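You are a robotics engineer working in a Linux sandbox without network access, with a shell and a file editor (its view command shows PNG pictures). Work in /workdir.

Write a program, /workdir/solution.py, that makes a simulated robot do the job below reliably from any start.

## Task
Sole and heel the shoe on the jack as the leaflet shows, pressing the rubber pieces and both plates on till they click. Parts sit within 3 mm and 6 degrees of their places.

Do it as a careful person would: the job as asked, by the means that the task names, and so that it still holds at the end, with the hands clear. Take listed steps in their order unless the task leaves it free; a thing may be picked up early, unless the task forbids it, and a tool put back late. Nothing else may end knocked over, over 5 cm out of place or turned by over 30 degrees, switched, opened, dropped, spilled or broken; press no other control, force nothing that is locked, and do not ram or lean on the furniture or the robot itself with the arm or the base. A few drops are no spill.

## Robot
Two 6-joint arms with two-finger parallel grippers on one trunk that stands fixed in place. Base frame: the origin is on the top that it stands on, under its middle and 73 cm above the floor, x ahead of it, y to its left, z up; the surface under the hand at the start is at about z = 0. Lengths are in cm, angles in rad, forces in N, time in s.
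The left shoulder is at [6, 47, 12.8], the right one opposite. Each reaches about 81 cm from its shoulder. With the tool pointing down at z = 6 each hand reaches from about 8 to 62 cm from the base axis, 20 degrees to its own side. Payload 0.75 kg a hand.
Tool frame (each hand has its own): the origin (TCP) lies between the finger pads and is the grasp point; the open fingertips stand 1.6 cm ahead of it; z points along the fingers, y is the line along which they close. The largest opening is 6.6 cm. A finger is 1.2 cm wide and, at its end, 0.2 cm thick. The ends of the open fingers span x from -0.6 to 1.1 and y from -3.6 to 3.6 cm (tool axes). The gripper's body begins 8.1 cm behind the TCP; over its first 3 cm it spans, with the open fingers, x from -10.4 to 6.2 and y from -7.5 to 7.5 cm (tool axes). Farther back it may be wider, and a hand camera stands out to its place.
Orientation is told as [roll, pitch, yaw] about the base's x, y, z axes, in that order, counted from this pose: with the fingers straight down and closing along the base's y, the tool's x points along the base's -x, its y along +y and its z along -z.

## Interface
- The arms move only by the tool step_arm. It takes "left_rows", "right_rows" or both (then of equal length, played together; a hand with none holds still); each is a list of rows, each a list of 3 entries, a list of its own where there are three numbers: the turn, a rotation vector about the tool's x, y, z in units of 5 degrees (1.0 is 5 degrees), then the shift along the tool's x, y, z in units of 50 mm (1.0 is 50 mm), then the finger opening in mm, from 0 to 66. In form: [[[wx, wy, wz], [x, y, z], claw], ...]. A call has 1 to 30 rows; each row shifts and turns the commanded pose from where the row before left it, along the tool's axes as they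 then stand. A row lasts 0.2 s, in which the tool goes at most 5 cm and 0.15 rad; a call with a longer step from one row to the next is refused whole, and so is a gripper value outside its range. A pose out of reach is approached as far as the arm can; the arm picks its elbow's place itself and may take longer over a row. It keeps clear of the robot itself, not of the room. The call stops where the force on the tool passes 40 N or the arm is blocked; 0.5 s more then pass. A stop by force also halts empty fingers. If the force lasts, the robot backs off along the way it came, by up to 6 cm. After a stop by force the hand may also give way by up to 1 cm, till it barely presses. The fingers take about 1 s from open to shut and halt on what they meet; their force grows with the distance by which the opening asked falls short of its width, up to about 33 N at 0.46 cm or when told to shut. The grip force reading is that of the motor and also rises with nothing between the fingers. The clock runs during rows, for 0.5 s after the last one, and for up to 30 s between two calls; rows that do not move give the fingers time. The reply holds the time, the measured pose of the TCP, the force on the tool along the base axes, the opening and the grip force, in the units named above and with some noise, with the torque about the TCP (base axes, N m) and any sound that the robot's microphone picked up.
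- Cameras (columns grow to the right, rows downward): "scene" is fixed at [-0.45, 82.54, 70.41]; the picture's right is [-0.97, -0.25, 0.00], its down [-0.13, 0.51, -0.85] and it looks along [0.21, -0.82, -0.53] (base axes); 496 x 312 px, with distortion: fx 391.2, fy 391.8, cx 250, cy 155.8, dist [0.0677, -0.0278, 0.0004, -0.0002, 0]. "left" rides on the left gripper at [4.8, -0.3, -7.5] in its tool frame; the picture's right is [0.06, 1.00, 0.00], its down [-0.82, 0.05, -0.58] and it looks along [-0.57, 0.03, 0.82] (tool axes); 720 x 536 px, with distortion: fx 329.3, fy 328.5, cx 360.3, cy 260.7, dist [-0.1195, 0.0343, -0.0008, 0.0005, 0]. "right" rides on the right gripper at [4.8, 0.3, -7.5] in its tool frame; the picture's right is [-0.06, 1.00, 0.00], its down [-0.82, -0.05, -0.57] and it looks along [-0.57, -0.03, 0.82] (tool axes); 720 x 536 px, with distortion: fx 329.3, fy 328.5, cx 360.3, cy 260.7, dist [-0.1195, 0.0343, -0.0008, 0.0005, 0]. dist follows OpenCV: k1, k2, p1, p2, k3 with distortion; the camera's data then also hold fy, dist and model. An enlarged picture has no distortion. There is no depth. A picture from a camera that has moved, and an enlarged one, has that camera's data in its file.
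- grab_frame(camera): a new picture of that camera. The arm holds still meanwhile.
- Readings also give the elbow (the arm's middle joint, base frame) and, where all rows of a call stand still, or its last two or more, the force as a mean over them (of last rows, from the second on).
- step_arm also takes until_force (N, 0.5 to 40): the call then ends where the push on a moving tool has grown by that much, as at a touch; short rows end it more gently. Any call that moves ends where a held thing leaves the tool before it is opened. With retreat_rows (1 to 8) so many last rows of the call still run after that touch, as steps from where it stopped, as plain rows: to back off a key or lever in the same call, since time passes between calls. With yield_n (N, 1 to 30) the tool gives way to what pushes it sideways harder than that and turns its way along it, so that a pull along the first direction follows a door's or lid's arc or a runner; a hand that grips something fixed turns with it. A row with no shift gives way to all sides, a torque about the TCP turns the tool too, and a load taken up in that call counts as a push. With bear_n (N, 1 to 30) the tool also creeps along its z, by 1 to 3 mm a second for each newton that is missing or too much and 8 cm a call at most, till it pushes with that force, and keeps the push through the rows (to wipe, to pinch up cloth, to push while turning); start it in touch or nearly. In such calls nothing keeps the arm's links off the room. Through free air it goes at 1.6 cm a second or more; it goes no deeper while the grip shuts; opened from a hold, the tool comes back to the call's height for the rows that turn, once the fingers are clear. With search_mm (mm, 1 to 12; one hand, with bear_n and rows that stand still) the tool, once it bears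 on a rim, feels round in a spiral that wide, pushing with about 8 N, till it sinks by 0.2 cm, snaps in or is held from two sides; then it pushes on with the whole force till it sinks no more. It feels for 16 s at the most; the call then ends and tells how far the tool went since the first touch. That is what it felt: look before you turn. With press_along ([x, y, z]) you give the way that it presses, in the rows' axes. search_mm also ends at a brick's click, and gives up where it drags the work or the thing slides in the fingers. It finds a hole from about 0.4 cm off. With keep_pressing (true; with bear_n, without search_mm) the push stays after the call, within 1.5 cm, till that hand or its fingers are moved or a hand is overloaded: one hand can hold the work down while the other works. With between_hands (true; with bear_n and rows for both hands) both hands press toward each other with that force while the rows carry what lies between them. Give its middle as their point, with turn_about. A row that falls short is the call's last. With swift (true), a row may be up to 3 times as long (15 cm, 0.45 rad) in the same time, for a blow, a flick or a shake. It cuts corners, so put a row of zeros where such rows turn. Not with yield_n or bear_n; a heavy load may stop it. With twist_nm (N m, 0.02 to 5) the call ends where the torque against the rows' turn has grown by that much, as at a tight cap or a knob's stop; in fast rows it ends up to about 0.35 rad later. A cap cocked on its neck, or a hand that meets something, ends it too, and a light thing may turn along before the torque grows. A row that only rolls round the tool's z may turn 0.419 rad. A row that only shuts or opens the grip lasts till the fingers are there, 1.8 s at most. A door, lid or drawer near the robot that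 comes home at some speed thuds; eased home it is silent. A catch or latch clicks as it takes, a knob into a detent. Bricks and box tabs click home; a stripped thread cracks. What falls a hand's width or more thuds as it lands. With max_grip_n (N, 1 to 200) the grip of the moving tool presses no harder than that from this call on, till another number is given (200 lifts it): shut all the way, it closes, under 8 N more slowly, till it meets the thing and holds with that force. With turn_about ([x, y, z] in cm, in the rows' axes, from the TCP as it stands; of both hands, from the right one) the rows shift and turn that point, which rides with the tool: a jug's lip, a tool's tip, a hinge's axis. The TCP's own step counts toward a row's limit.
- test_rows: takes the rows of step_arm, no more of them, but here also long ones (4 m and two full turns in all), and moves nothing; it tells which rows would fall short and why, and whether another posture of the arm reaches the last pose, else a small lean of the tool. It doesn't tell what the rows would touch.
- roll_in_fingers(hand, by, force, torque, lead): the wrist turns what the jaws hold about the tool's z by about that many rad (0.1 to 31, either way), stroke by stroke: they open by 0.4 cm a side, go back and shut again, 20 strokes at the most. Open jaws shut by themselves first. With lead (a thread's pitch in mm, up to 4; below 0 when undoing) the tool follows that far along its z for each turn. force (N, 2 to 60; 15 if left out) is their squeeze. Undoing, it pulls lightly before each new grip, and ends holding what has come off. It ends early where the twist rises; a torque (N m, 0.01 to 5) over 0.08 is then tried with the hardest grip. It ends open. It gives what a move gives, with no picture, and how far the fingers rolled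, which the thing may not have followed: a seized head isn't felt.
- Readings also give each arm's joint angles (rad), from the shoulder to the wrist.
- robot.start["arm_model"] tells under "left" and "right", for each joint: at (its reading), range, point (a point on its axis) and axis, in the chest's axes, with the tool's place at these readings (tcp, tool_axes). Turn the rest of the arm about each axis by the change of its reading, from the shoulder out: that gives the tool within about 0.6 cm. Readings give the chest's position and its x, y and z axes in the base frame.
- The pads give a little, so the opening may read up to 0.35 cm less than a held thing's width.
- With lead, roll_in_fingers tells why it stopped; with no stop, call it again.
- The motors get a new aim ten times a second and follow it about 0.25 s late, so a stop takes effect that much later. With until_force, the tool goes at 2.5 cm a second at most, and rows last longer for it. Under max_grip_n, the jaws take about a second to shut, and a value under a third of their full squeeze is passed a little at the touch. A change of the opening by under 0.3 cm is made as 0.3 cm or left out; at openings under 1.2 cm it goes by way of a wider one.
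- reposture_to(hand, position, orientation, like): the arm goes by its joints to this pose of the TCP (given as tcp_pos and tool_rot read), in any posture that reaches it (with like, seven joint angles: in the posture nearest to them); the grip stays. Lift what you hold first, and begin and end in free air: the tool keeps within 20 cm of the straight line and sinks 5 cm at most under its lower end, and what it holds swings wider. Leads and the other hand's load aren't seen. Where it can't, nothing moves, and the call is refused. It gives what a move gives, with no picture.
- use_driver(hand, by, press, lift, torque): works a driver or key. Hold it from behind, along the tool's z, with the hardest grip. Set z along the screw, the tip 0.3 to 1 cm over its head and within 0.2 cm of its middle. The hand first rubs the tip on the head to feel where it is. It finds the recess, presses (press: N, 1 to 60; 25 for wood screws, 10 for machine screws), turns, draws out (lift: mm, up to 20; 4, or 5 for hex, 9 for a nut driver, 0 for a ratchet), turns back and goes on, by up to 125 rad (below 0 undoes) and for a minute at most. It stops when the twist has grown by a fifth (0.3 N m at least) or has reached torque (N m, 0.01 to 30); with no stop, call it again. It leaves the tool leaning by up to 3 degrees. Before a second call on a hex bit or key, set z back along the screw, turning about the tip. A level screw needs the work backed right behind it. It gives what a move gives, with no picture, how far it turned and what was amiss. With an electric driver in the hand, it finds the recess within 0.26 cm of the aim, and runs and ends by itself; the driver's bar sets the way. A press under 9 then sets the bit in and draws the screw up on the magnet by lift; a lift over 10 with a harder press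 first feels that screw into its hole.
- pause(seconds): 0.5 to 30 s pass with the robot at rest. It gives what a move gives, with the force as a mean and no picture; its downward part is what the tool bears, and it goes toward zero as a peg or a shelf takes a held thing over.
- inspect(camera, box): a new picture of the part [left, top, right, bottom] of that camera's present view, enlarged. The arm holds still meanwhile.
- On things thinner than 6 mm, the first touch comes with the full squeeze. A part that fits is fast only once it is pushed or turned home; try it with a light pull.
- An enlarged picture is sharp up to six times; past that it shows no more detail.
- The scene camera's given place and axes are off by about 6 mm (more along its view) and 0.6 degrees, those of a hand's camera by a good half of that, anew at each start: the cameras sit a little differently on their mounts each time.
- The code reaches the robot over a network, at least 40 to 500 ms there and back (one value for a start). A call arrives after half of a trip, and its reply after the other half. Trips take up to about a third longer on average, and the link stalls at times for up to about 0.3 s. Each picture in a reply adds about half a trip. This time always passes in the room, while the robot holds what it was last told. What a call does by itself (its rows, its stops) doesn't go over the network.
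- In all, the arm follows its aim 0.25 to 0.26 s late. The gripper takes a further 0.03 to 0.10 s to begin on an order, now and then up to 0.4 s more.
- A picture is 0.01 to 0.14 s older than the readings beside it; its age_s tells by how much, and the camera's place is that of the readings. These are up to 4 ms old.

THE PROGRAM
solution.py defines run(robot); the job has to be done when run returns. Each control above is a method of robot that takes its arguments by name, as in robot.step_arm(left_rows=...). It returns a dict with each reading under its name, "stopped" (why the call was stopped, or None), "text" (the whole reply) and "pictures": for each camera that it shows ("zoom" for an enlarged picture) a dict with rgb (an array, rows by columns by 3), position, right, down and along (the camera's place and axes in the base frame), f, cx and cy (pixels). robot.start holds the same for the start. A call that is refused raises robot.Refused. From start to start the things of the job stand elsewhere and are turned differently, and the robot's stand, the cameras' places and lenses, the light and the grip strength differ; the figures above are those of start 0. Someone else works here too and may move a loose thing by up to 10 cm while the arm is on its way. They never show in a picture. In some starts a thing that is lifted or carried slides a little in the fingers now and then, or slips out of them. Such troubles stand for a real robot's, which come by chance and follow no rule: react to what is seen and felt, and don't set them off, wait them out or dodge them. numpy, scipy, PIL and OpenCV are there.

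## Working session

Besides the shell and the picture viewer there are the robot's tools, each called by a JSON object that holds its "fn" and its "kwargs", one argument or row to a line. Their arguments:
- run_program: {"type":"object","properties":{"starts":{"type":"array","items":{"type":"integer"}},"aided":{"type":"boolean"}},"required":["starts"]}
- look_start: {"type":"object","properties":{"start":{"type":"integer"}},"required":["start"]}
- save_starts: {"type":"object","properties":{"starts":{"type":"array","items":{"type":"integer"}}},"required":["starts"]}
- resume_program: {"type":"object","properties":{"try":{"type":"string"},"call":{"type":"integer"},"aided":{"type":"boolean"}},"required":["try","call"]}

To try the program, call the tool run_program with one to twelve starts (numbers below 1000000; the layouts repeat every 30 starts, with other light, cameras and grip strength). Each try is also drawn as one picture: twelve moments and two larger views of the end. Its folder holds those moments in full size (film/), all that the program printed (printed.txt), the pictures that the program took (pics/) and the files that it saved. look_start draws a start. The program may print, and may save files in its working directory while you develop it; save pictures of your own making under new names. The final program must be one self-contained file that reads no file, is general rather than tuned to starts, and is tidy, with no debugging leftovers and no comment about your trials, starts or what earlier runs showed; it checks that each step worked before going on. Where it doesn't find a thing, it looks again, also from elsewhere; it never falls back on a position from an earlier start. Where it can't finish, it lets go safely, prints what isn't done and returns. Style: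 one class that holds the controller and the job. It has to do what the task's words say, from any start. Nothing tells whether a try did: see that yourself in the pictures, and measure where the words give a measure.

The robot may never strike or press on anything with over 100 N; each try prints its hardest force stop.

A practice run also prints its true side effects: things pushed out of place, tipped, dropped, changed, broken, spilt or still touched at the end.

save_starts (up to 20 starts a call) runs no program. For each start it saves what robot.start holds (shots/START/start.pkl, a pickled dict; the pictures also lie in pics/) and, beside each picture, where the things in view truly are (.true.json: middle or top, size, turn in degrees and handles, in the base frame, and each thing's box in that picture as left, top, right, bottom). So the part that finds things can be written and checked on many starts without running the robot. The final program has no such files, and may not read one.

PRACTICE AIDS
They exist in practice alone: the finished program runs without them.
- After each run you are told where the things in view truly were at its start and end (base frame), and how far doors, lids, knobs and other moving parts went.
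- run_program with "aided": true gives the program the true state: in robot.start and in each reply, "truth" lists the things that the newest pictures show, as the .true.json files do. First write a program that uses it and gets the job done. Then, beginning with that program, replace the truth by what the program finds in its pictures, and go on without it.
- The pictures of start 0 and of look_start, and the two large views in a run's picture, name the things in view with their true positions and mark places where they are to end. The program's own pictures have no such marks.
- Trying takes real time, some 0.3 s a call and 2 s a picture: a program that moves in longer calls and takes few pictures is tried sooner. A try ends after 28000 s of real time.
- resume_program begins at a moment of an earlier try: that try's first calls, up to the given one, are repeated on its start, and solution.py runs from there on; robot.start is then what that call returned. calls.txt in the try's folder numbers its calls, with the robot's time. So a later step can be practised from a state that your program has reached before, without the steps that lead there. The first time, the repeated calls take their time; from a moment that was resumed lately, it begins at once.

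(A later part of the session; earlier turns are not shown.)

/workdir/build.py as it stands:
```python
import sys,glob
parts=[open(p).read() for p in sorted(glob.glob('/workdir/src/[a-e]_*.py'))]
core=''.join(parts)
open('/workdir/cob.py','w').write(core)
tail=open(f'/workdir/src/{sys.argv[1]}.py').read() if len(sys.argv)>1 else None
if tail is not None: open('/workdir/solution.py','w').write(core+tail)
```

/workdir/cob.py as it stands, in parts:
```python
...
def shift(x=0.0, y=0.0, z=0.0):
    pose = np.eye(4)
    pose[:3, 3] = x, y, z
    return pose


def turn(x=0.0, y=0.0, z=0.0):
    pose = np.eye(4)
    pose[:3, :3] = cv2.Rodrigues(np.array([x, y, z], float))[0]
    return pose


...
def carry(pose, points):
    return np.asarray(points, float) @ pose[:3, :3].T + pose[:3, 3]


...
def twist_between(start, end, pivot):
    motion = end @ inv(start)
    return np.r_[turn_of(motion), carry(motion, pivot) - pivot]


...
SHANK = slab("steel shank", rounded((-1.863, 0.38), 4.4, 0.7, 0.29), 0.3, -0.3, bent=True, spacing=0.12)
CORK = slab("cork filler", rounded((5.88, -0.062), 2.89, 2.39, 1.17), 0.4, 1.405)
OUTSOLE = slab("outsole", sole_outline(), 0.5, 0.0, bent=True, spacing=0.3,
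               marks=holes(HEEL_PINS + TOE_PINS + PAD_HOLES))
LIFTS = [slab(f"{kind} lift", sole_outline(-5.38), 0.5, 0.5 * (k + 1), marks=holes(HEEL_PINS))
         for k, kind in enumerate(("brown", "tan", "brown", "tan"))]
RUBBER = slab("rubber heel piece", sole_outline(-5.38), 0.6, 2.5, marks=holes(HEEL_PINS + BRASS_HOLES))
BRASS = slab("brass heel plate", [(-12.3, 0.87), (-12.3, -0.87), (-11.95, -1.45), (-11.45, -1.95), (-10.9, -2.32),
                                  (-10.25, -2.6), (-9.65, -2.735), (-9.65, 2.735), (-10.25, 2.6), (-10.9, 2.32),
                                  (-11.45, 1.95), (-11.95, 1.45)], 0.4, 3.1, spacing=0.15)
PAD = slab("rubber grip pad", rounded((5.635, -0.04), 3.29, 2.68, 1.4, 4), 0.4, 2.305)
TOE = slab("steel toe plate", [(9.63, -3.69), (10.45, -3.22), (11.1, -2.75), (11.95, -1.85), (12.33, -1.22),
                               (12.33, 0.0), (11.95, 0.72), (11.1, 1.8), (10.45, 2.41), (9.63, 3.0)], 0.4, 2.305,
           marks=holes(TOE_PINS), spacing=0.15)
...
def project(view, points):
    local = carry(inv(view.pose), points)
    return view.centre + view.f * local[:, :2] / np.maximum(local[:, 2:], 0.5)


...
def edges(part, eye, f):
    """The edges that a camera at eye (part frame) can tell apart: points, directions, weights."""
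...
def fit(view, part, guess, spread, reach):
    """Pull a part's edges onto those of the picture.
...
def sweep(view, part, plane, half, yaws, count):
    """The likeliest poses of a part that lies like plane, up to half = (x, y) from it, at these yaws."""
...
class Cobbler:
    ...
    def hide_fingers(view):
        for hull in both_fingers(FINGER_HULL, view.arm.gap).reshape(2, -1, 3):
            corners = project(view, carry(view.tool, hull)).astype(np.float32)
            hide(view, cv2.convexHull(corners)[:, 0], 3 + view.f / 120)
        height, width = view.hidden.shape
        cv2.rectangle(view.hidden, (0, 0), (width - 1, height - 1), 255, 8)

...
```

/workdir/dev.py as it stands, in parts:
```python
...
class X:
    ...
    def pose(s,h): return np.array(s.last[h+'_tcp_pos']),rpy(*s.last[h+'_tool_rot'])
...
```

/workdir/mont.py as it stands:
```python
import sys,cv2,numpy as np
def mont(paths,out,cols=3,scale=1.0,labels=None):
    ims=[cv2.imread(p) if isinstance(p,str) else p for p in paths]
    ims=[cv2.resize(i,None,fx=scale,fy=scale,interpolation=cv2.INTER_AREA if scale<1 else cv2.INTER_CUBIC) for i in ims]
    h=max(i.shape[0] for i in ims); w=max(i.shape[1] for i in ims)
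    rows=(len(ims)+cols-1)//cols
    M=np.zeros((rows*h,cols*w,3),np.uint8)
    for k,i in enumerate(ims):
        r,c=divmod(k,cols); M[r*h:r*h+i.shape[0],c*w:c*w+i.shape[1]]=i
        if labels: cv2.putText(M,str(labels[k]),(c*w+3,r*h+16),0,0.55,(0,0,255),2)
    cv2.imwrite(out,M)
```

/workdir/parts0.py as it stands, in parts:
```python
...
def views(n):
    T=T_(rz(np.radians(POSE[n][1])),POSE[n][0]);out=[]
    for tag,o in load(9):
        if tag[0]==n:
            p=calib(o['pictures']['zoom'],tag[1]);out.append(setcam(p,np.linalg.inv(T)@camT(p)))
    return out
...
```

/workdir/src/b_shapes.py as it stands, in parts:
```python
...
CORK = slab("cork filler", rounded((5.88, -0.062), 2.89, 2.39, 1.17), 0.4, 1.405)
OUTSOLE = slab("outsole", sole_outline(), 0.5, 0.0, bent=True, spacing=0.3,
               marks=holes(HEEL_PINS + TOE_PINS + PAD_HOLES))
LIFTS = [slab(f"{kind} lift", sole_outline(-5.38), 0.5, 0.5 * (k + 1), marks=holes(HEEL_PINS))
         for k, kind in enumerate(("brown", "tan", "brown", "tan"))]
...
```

```bash
cd /workdir; grep -h -E "no vantage|not in truth" runs/014*/log.txt | head -20; for s in 3 5 8 11 16 20 12 18; do echo $s $(grep -o "sup 0.[0-9]*" runs/014_start$s/log.txt | cut -c5-) $(grep "shoe seen" runs/014_start$s/log.txt | tail -1 | grep -o "shoe \[.*"); done
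cat > ld.py <<'E'
import pickle,cv2,numpy as np,glob
from cob import *
np.set_printoptions(precision=3,suppress=True,linewidth=200)
def load(run,bare=False):
    V,st=pickle.load(open(f'/workdir/runs/{run}/views.pkl','rb'));out=[]
    for d in V:
        d=dict(d);d.setdefault('tag','');v=Record(**d);v.arm=Record(name=d['armname'],gap=d['gap'],mount=d['mount'],table=d['table'],held=None)
        v.image=cv2.GaussianBlur(v.rgb.astype(np.float32),(0,0),.7);v.hidden=np.zeros(v.rgb.shape[:2],np.uint8)
        if not bare: Cobbler.hide_fingers(v)
        out.append(v)
    return out,st
def bgr(v): return v.rgb[:,:,::-1].copy()
def draw(im,v,part,pose,col=(0,0,255),s=1,off=(0,0)):
    p,_,_=edges(part,carry(inv(pose),v.pose[:3,3]),v.f)
    for u in (project(v,carry(pose,p))-off+.5)*s-.5: cv2.circle(im,tuple(int(x) for x in np.round(np.clip(u,-1e4,1e4)*8)),6,col,-1,cv2.LINE_AA,3)
    return im
def crop(v,part,pose,size=400,margin=1.25,dots=True,more=()):
    u=project(v,carry(pose,part.rim));c=(u.min(0)+u.max(0))/2;h=np.ptp(u,axis=0).max()/2*margin+6;s=size/2/h
    im=cv2.warpAffine(bgr(v),np.array([[s,0,-(c[0]-h)*s+s/2-.5],[0,s,-(c[1]-h)*s+s/2-.5]]),(size,size),flags=cv2.INTER_CUBIC)
    if dots:
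        draw(im,v,part,pose,(0,0,255),s,c-h)
        for p2,q in more: draw(im,v,p2,q,(0,255,0),s,c-h)
    return im
E
python - <<'E'
from ld import *
from mont import mont
I=[];L=[]
for s in [3,5,8,11,16,20,12,18]:
    V,_=load(f'014_start{s}')
    for n in ['steel shank','cork filler','leather outsole','rubber grip pad']:
        w=[v for v in V if v.tag==n]
        I.append(bgr(w[-1]) if w else np.zeros((536,720,3),np.uint8));L.append(s)
mont(I[:16]+I[16:],'v/a.png',8,0.33,L)
E
```

```text
[25 t=54 real=73] no vantage (18, 18)
[25 t=54 real=73] no vantage (40, 16)
[25 t=54 real=73] no vantage (42, 42)
[25 t=54 real=73] no vantage (22, 46)
[25 t=54 real=73] no vantage steel shank
[25 t=54 real=73] no vantage steel shank
[29 t=64 real=87] no vantage leather outsole
[29 t=64 real=87] no vantage leather outsole
[29 t=64 real=87] no vantage rubber grip pad
[29 t=64 real=87] no vantage rubber grip pad
[30 t=68 real=91] no vantage (25, -20)
[30 t=68 real=91] no vantage (25, -42)
[38 t=81 real=111] no vantage brass heel plate
[38 t=81 real=111] no vantage brass heel plate
[26 t=61 real=80] no vantage (18, 18)
[26 t=61 real=80] no vantage (40, 16)
[26 t=61 real=80] no vantage (42, 42)
[26 t=61 real=80] no vantage (22, 46)
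[26 t=61 real=80] no vantage steel shank
[26 t=61 real=80] no vantage steel shank
3 0.94 0.93 0.94 0.93 0.94 0.96 0.95 0.93 0.95 shoe [27.751 4.639 13.324]
5 0.93 0.92 0.94 0.93 0.93 0.94 0.95 0.94 0.94 shoe [26.911 3.891 13.261]
8 0.93 0.91 0.91 0.90 0.91 0.95 0.95 0.96 0.96 shoe [27.731 -5.935 13.331]
11 0.90 0.93 0.90 0.92 0.92 0.92 0.95 0.93 0.96 shoe [27.254 -5.754 13.233]
16 0.88 0.94 0.88 0.87 0.95 0.95 0.95 0.93 0.94 shoe [22.025 9.448 13.242]
20 0.94 0.94 0.95 0.91 0.95 0.97 0.95 0.94 0.95 shoe [27.616 3.667 13.312]
12 0.91 0.94 0.95 0.90 0.94 0.97 0.96 0.93 0.95 shoe [27.868 3.911 13.403]
18 0.94 0.93 0.95 0.93 0.93 0.94 0.95 0.94 0.94 shoe [27.131 -0.992 13.303]
```

View /workdir/v/a.png

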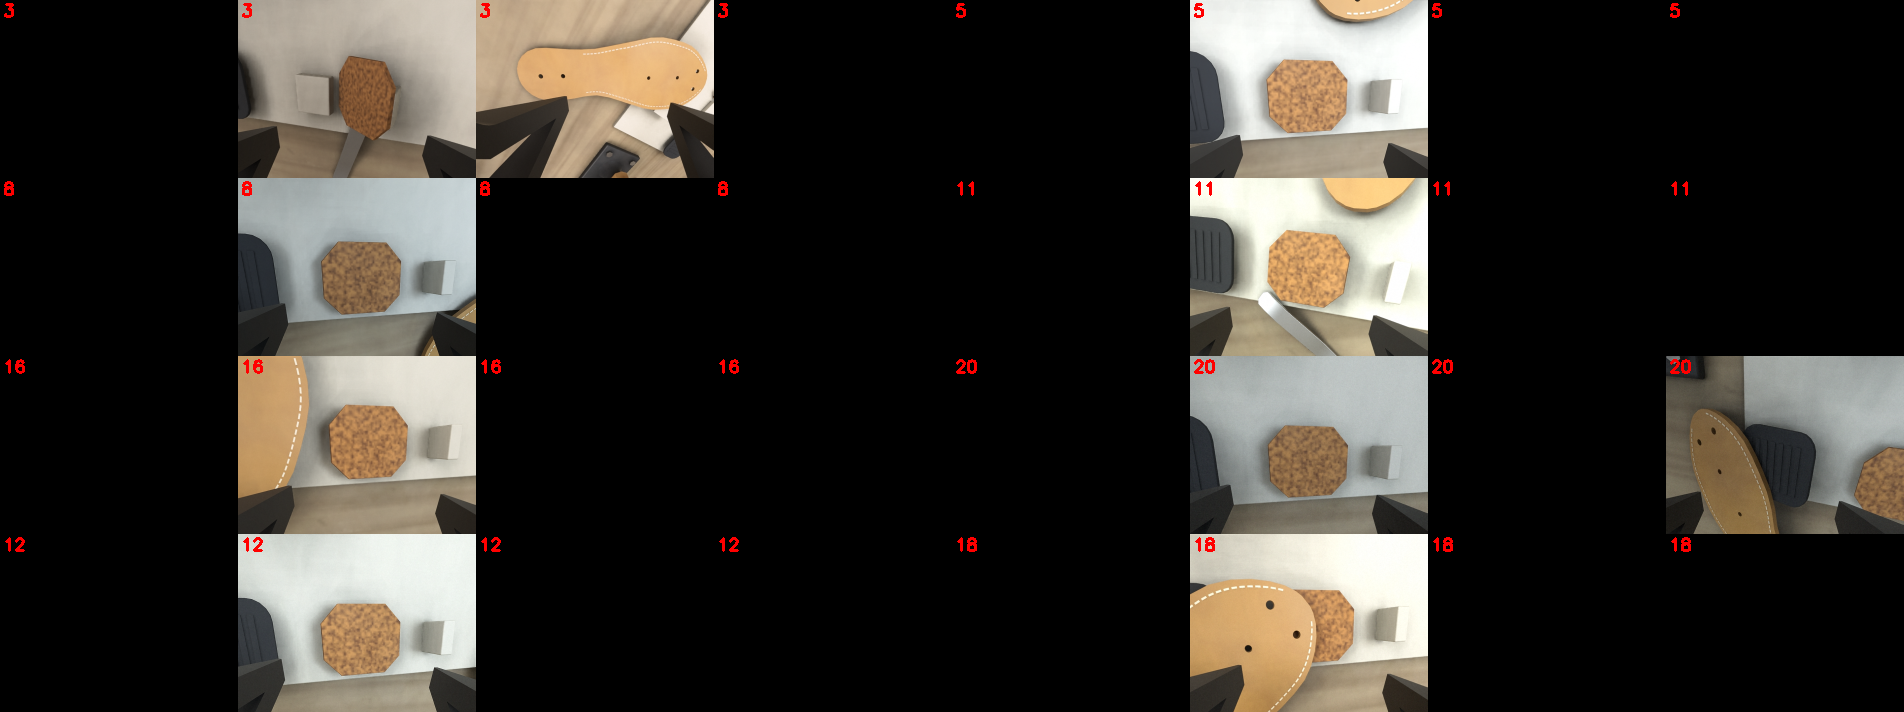

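```bash
cd /workdir; python - <<'E'
from ld import *
from mont import mont
I=[];L=[]
for s in [3,5,8,11,16,20,12,18]:
    V,_=load(f'014_start{s}')
    print(s,[v.tag[:6] for v in V if v.tag])
    if s in (5,8,11):
      for v in V:
        if v.tag in ['rubber heel piece','brass heel plate','steel toe plate']: I.append(bgr(v));L.append(s)
mont(I,'v/a.png',4,0.6,L)
E
```

```text
3 ['cork f', 'cork f', 'leathe', 'leathe', 'brown ', 'brown ', 'rubber', 'rubber', 'steel ', 'steel ']
5 ['cork f', 'cork f', 'brown ', 'brown ', 'rubber', 'rubber', 'steel ', 'steel ']
8 ['cork f', 'cork f', 'brown ', 'brown ', 'rubber', 'rubber', 'steel ', 'steel ']
11 ['cork f', 'cork f', 'brown ', 'brown ', 'rubber', 'rubber', 'steel ', 'steel ']
16 ['cork f', 'cork f', 'brown ', 'brown ', 'rubber', 'rubber', 'steel ', 'steel ']
20 ['cork f', 'cork f', 'rubber', 'rubber', 'brown ', 'brown ', 'rubber', 'rubber', 'steel ', 'steel ']
12 ['cork f', 'cork f', 'brown ', 'brown ', 'rubber', 'rubber', 'steel ', 'steel ']
18 ['cork f', 'cork f', 'brown ', 'brown ', 'rubber', 'rubber', 'steel ', 'steel ']
```

View /workdir/v/a.png

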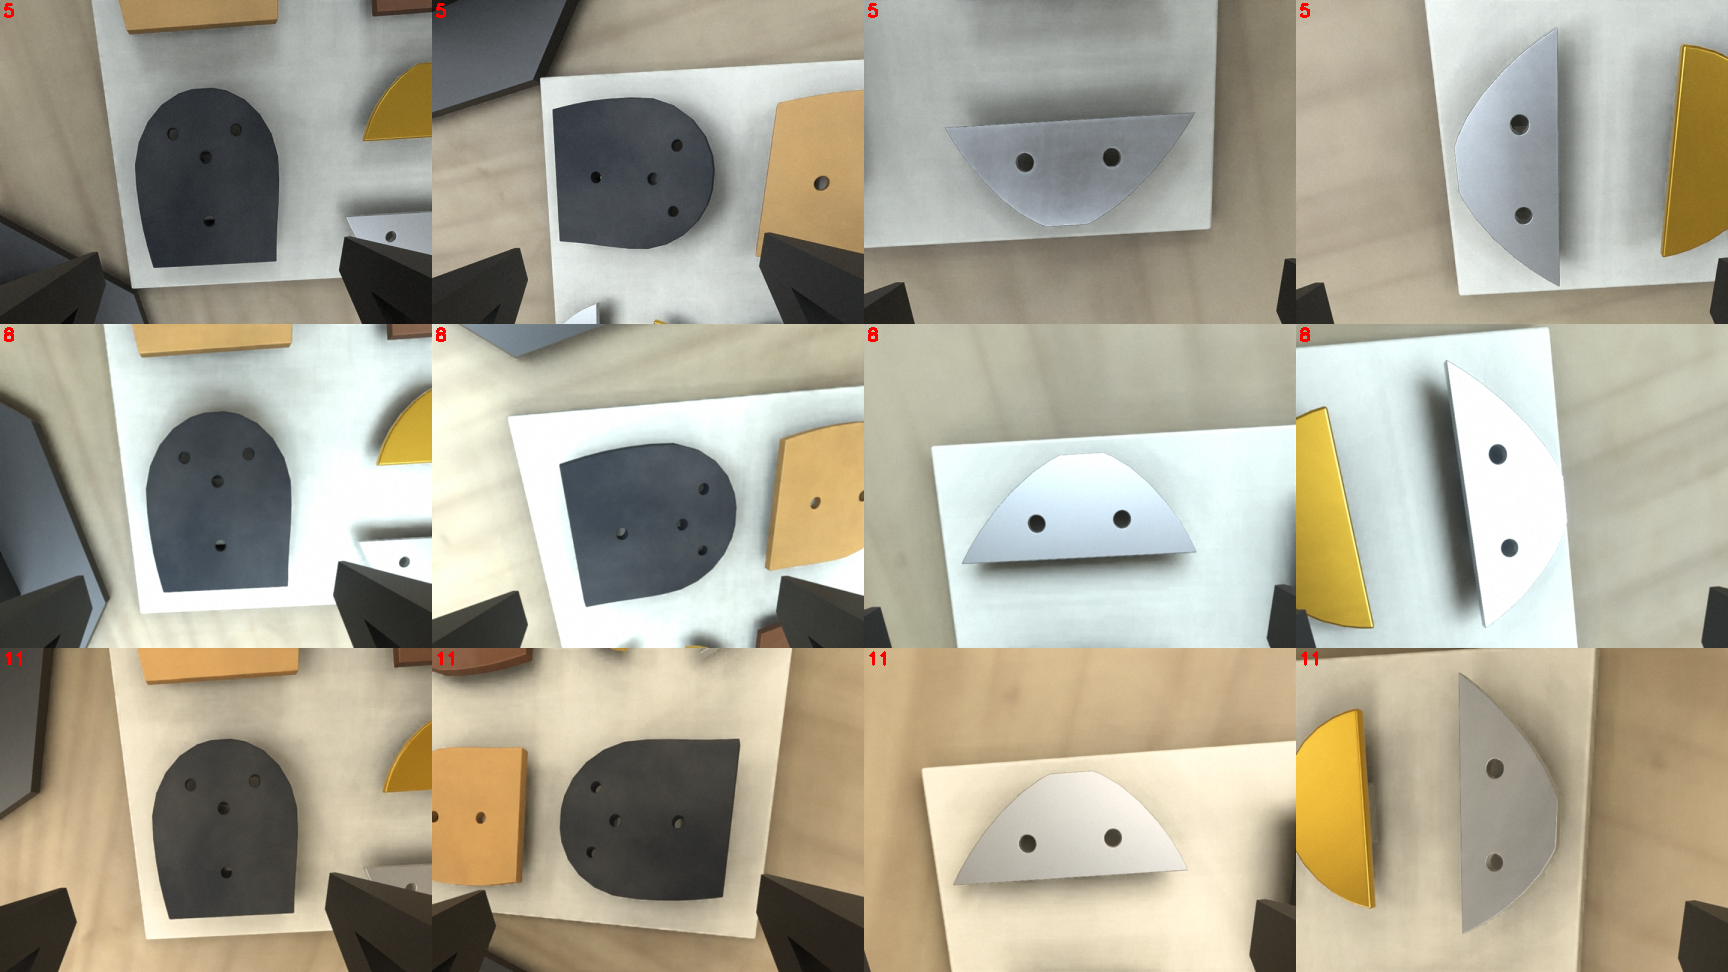

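```bash
cd /workdir; sed -i "s/    c.furniture\['low'\].*$/    c.furniture['low']=[block(np.eye(4),(0,-60,0),(75,70,1))]/" src/x_collect.py; python build.py x_collect; cat > t.py <<'E'
from ld import *
from mont import mont
import time
P={p.name:p for p in [SHANK,CORK,OUTSOLE,LIFTS[0],LIFTS[1],RUBBER,BRASS,PAD,TOE]}
I=[];L=[];R=[]
for s in [3,5,8,11,16,20,12,18]:
    V,_=load(f'014_start{s}')
    for v in V:
        if not v.tag: continue
        p=P[v.tag];t=v.true;t0=time.time()
        plane=shift(*t['centre'][:2],t['centre'][2]-p.thick/2)@turn(z=np.radians(t['yaw']))
        G=sweep(v,p,plane,(2,2),np.arange(-.1,.11,.05),2)
        F=[fit(v,p,g,[.03,.03,.1,.5,.5,.2],.4) for g in G];f=max(F,key=lambda r:r.support)
        R.append((s,v.n,v.tag,f.pose,f.support))
        print(s,v.tag[:10],'%.2f %.2f'%(f.support,f.seen),twist_between(plane,f.pose,plane[:3,3]),'%.2f'%(time.time()-t0))
        if s in(5,8,11): I.append(crop(v,p,f.pose,300));L.append(s)
pickle.dump(R,open('fits14.pkl','wb'))
mont(I,'v/a.png',6,1,L)
E
python t.py | awk 'NR%3==0'
```

```text
Traceback (most recent call last):
  File "/workdir/t.py", line 10, in <module>
    p=P[v.tag];t=v.true;t0=time.time()
      ~^^^^^^^
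KeyError: 'leather outsole'
```

```bash
cd /workdir; sed -i 's/slab("outsole"/slab("leather outsole"/; s/f"{kind} lift"/f"{kind} heel lift"/' src/b_shapes.py; python build.py x_collect; python t.py | awk 'NR%3==0'
```

```text
3 leather ou 0.46 0.75 [ 0.041 -0.01   0.043  0.267  0.619 -0.   ] 0.09
3 brown heel 0.86 1.00 [ 0.003  0.012  0.007  0.49   0.54  -0.039] 0.07
3 steel toe  0.83 1.00 [-0.011 -0.002  0.007  0.868  0.632  0.313] 0.08
5 cork fille 0.89 1.00 [-0.013 -0.002 -0.008 -0.125 -0.464 -0.023] 0.04
5 rubber hee 0.94 1.00 [ 0.011 -0.002 -0.006 -0.205 -0.171 -0.021] 0.08
5 steel toe  0.85 1.00 [-0.014 -0.007 -0.007 -0.126 -0.022  0.01 ] 0.08
8 brown heel 0.78 1.00 [ 0.016  0.004 -0.006  0.245  0.13  -0.042] 0.08
8 rubber hee 0.89 1.00 [ 0.003  0.008 -0.002  0.323  0.156 -0.028] 0.08
11 cork fille 0.84 1.00 [ 0.005  0.     0.006 -0.396  0.222 -0.104] 0.06
11 brown heel 0.87 1.00 [-0.004  0.007  0.002  0.106  0.124  0.033] 0.04
11 steel toe  0.84 1.00 [ 0.005 -0.016  0.001  0.255  0.115  0.234] 0.08
16 cork fille 0.77 1.00 [-0.049 -0.003 -0.002 -0.828  0.603 -0.008] 0.06
16 rubber hee 0.94 1.00 [ 0.006  0.     0.007 -0.729  0.616  0.01 ] 0.07
16 steel toe  0.60 1.00 [ 0.022 -0.     0.019 -0.602  0.398 -0.114] 0.08
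20 rubber gri 0.31 1.00 [ 0.026  0.021  0.023  0.254 -0.307  0.14 ] 0.06
20 brown heel 0.87 1.00 [ 0.014  0.004 -0.015 -0.041 -0.488 -0.024] 0.07
20 steel toe  0.71 1.00 [ 0.048  0.011 -0.012 -0.087 -0.446 -0.087] 0.09
12 cork fille 0.88 1.00 [-0.015 -0.006  0.006  0.414 -0.21   0.287] 0.06
12 rubber hee 0.94 1.00 [ 0.005 -0.011 -0.011  0.037  0.042 -0.001] 0.08
12 steel toe  0.86 1.00 [-0.011 -0.011 -0.014  0.028 -0.064  0.257] 0.05
18 brown heel 0.88 1.00 [ 0.018  0.004  0.005 -0.045 -0.065 -0.019] 0.04
18 rubber hee 0.88 1.00 [ 0.003 -0.001  0.007  0.17   0.09  -0.008] 0.04
```

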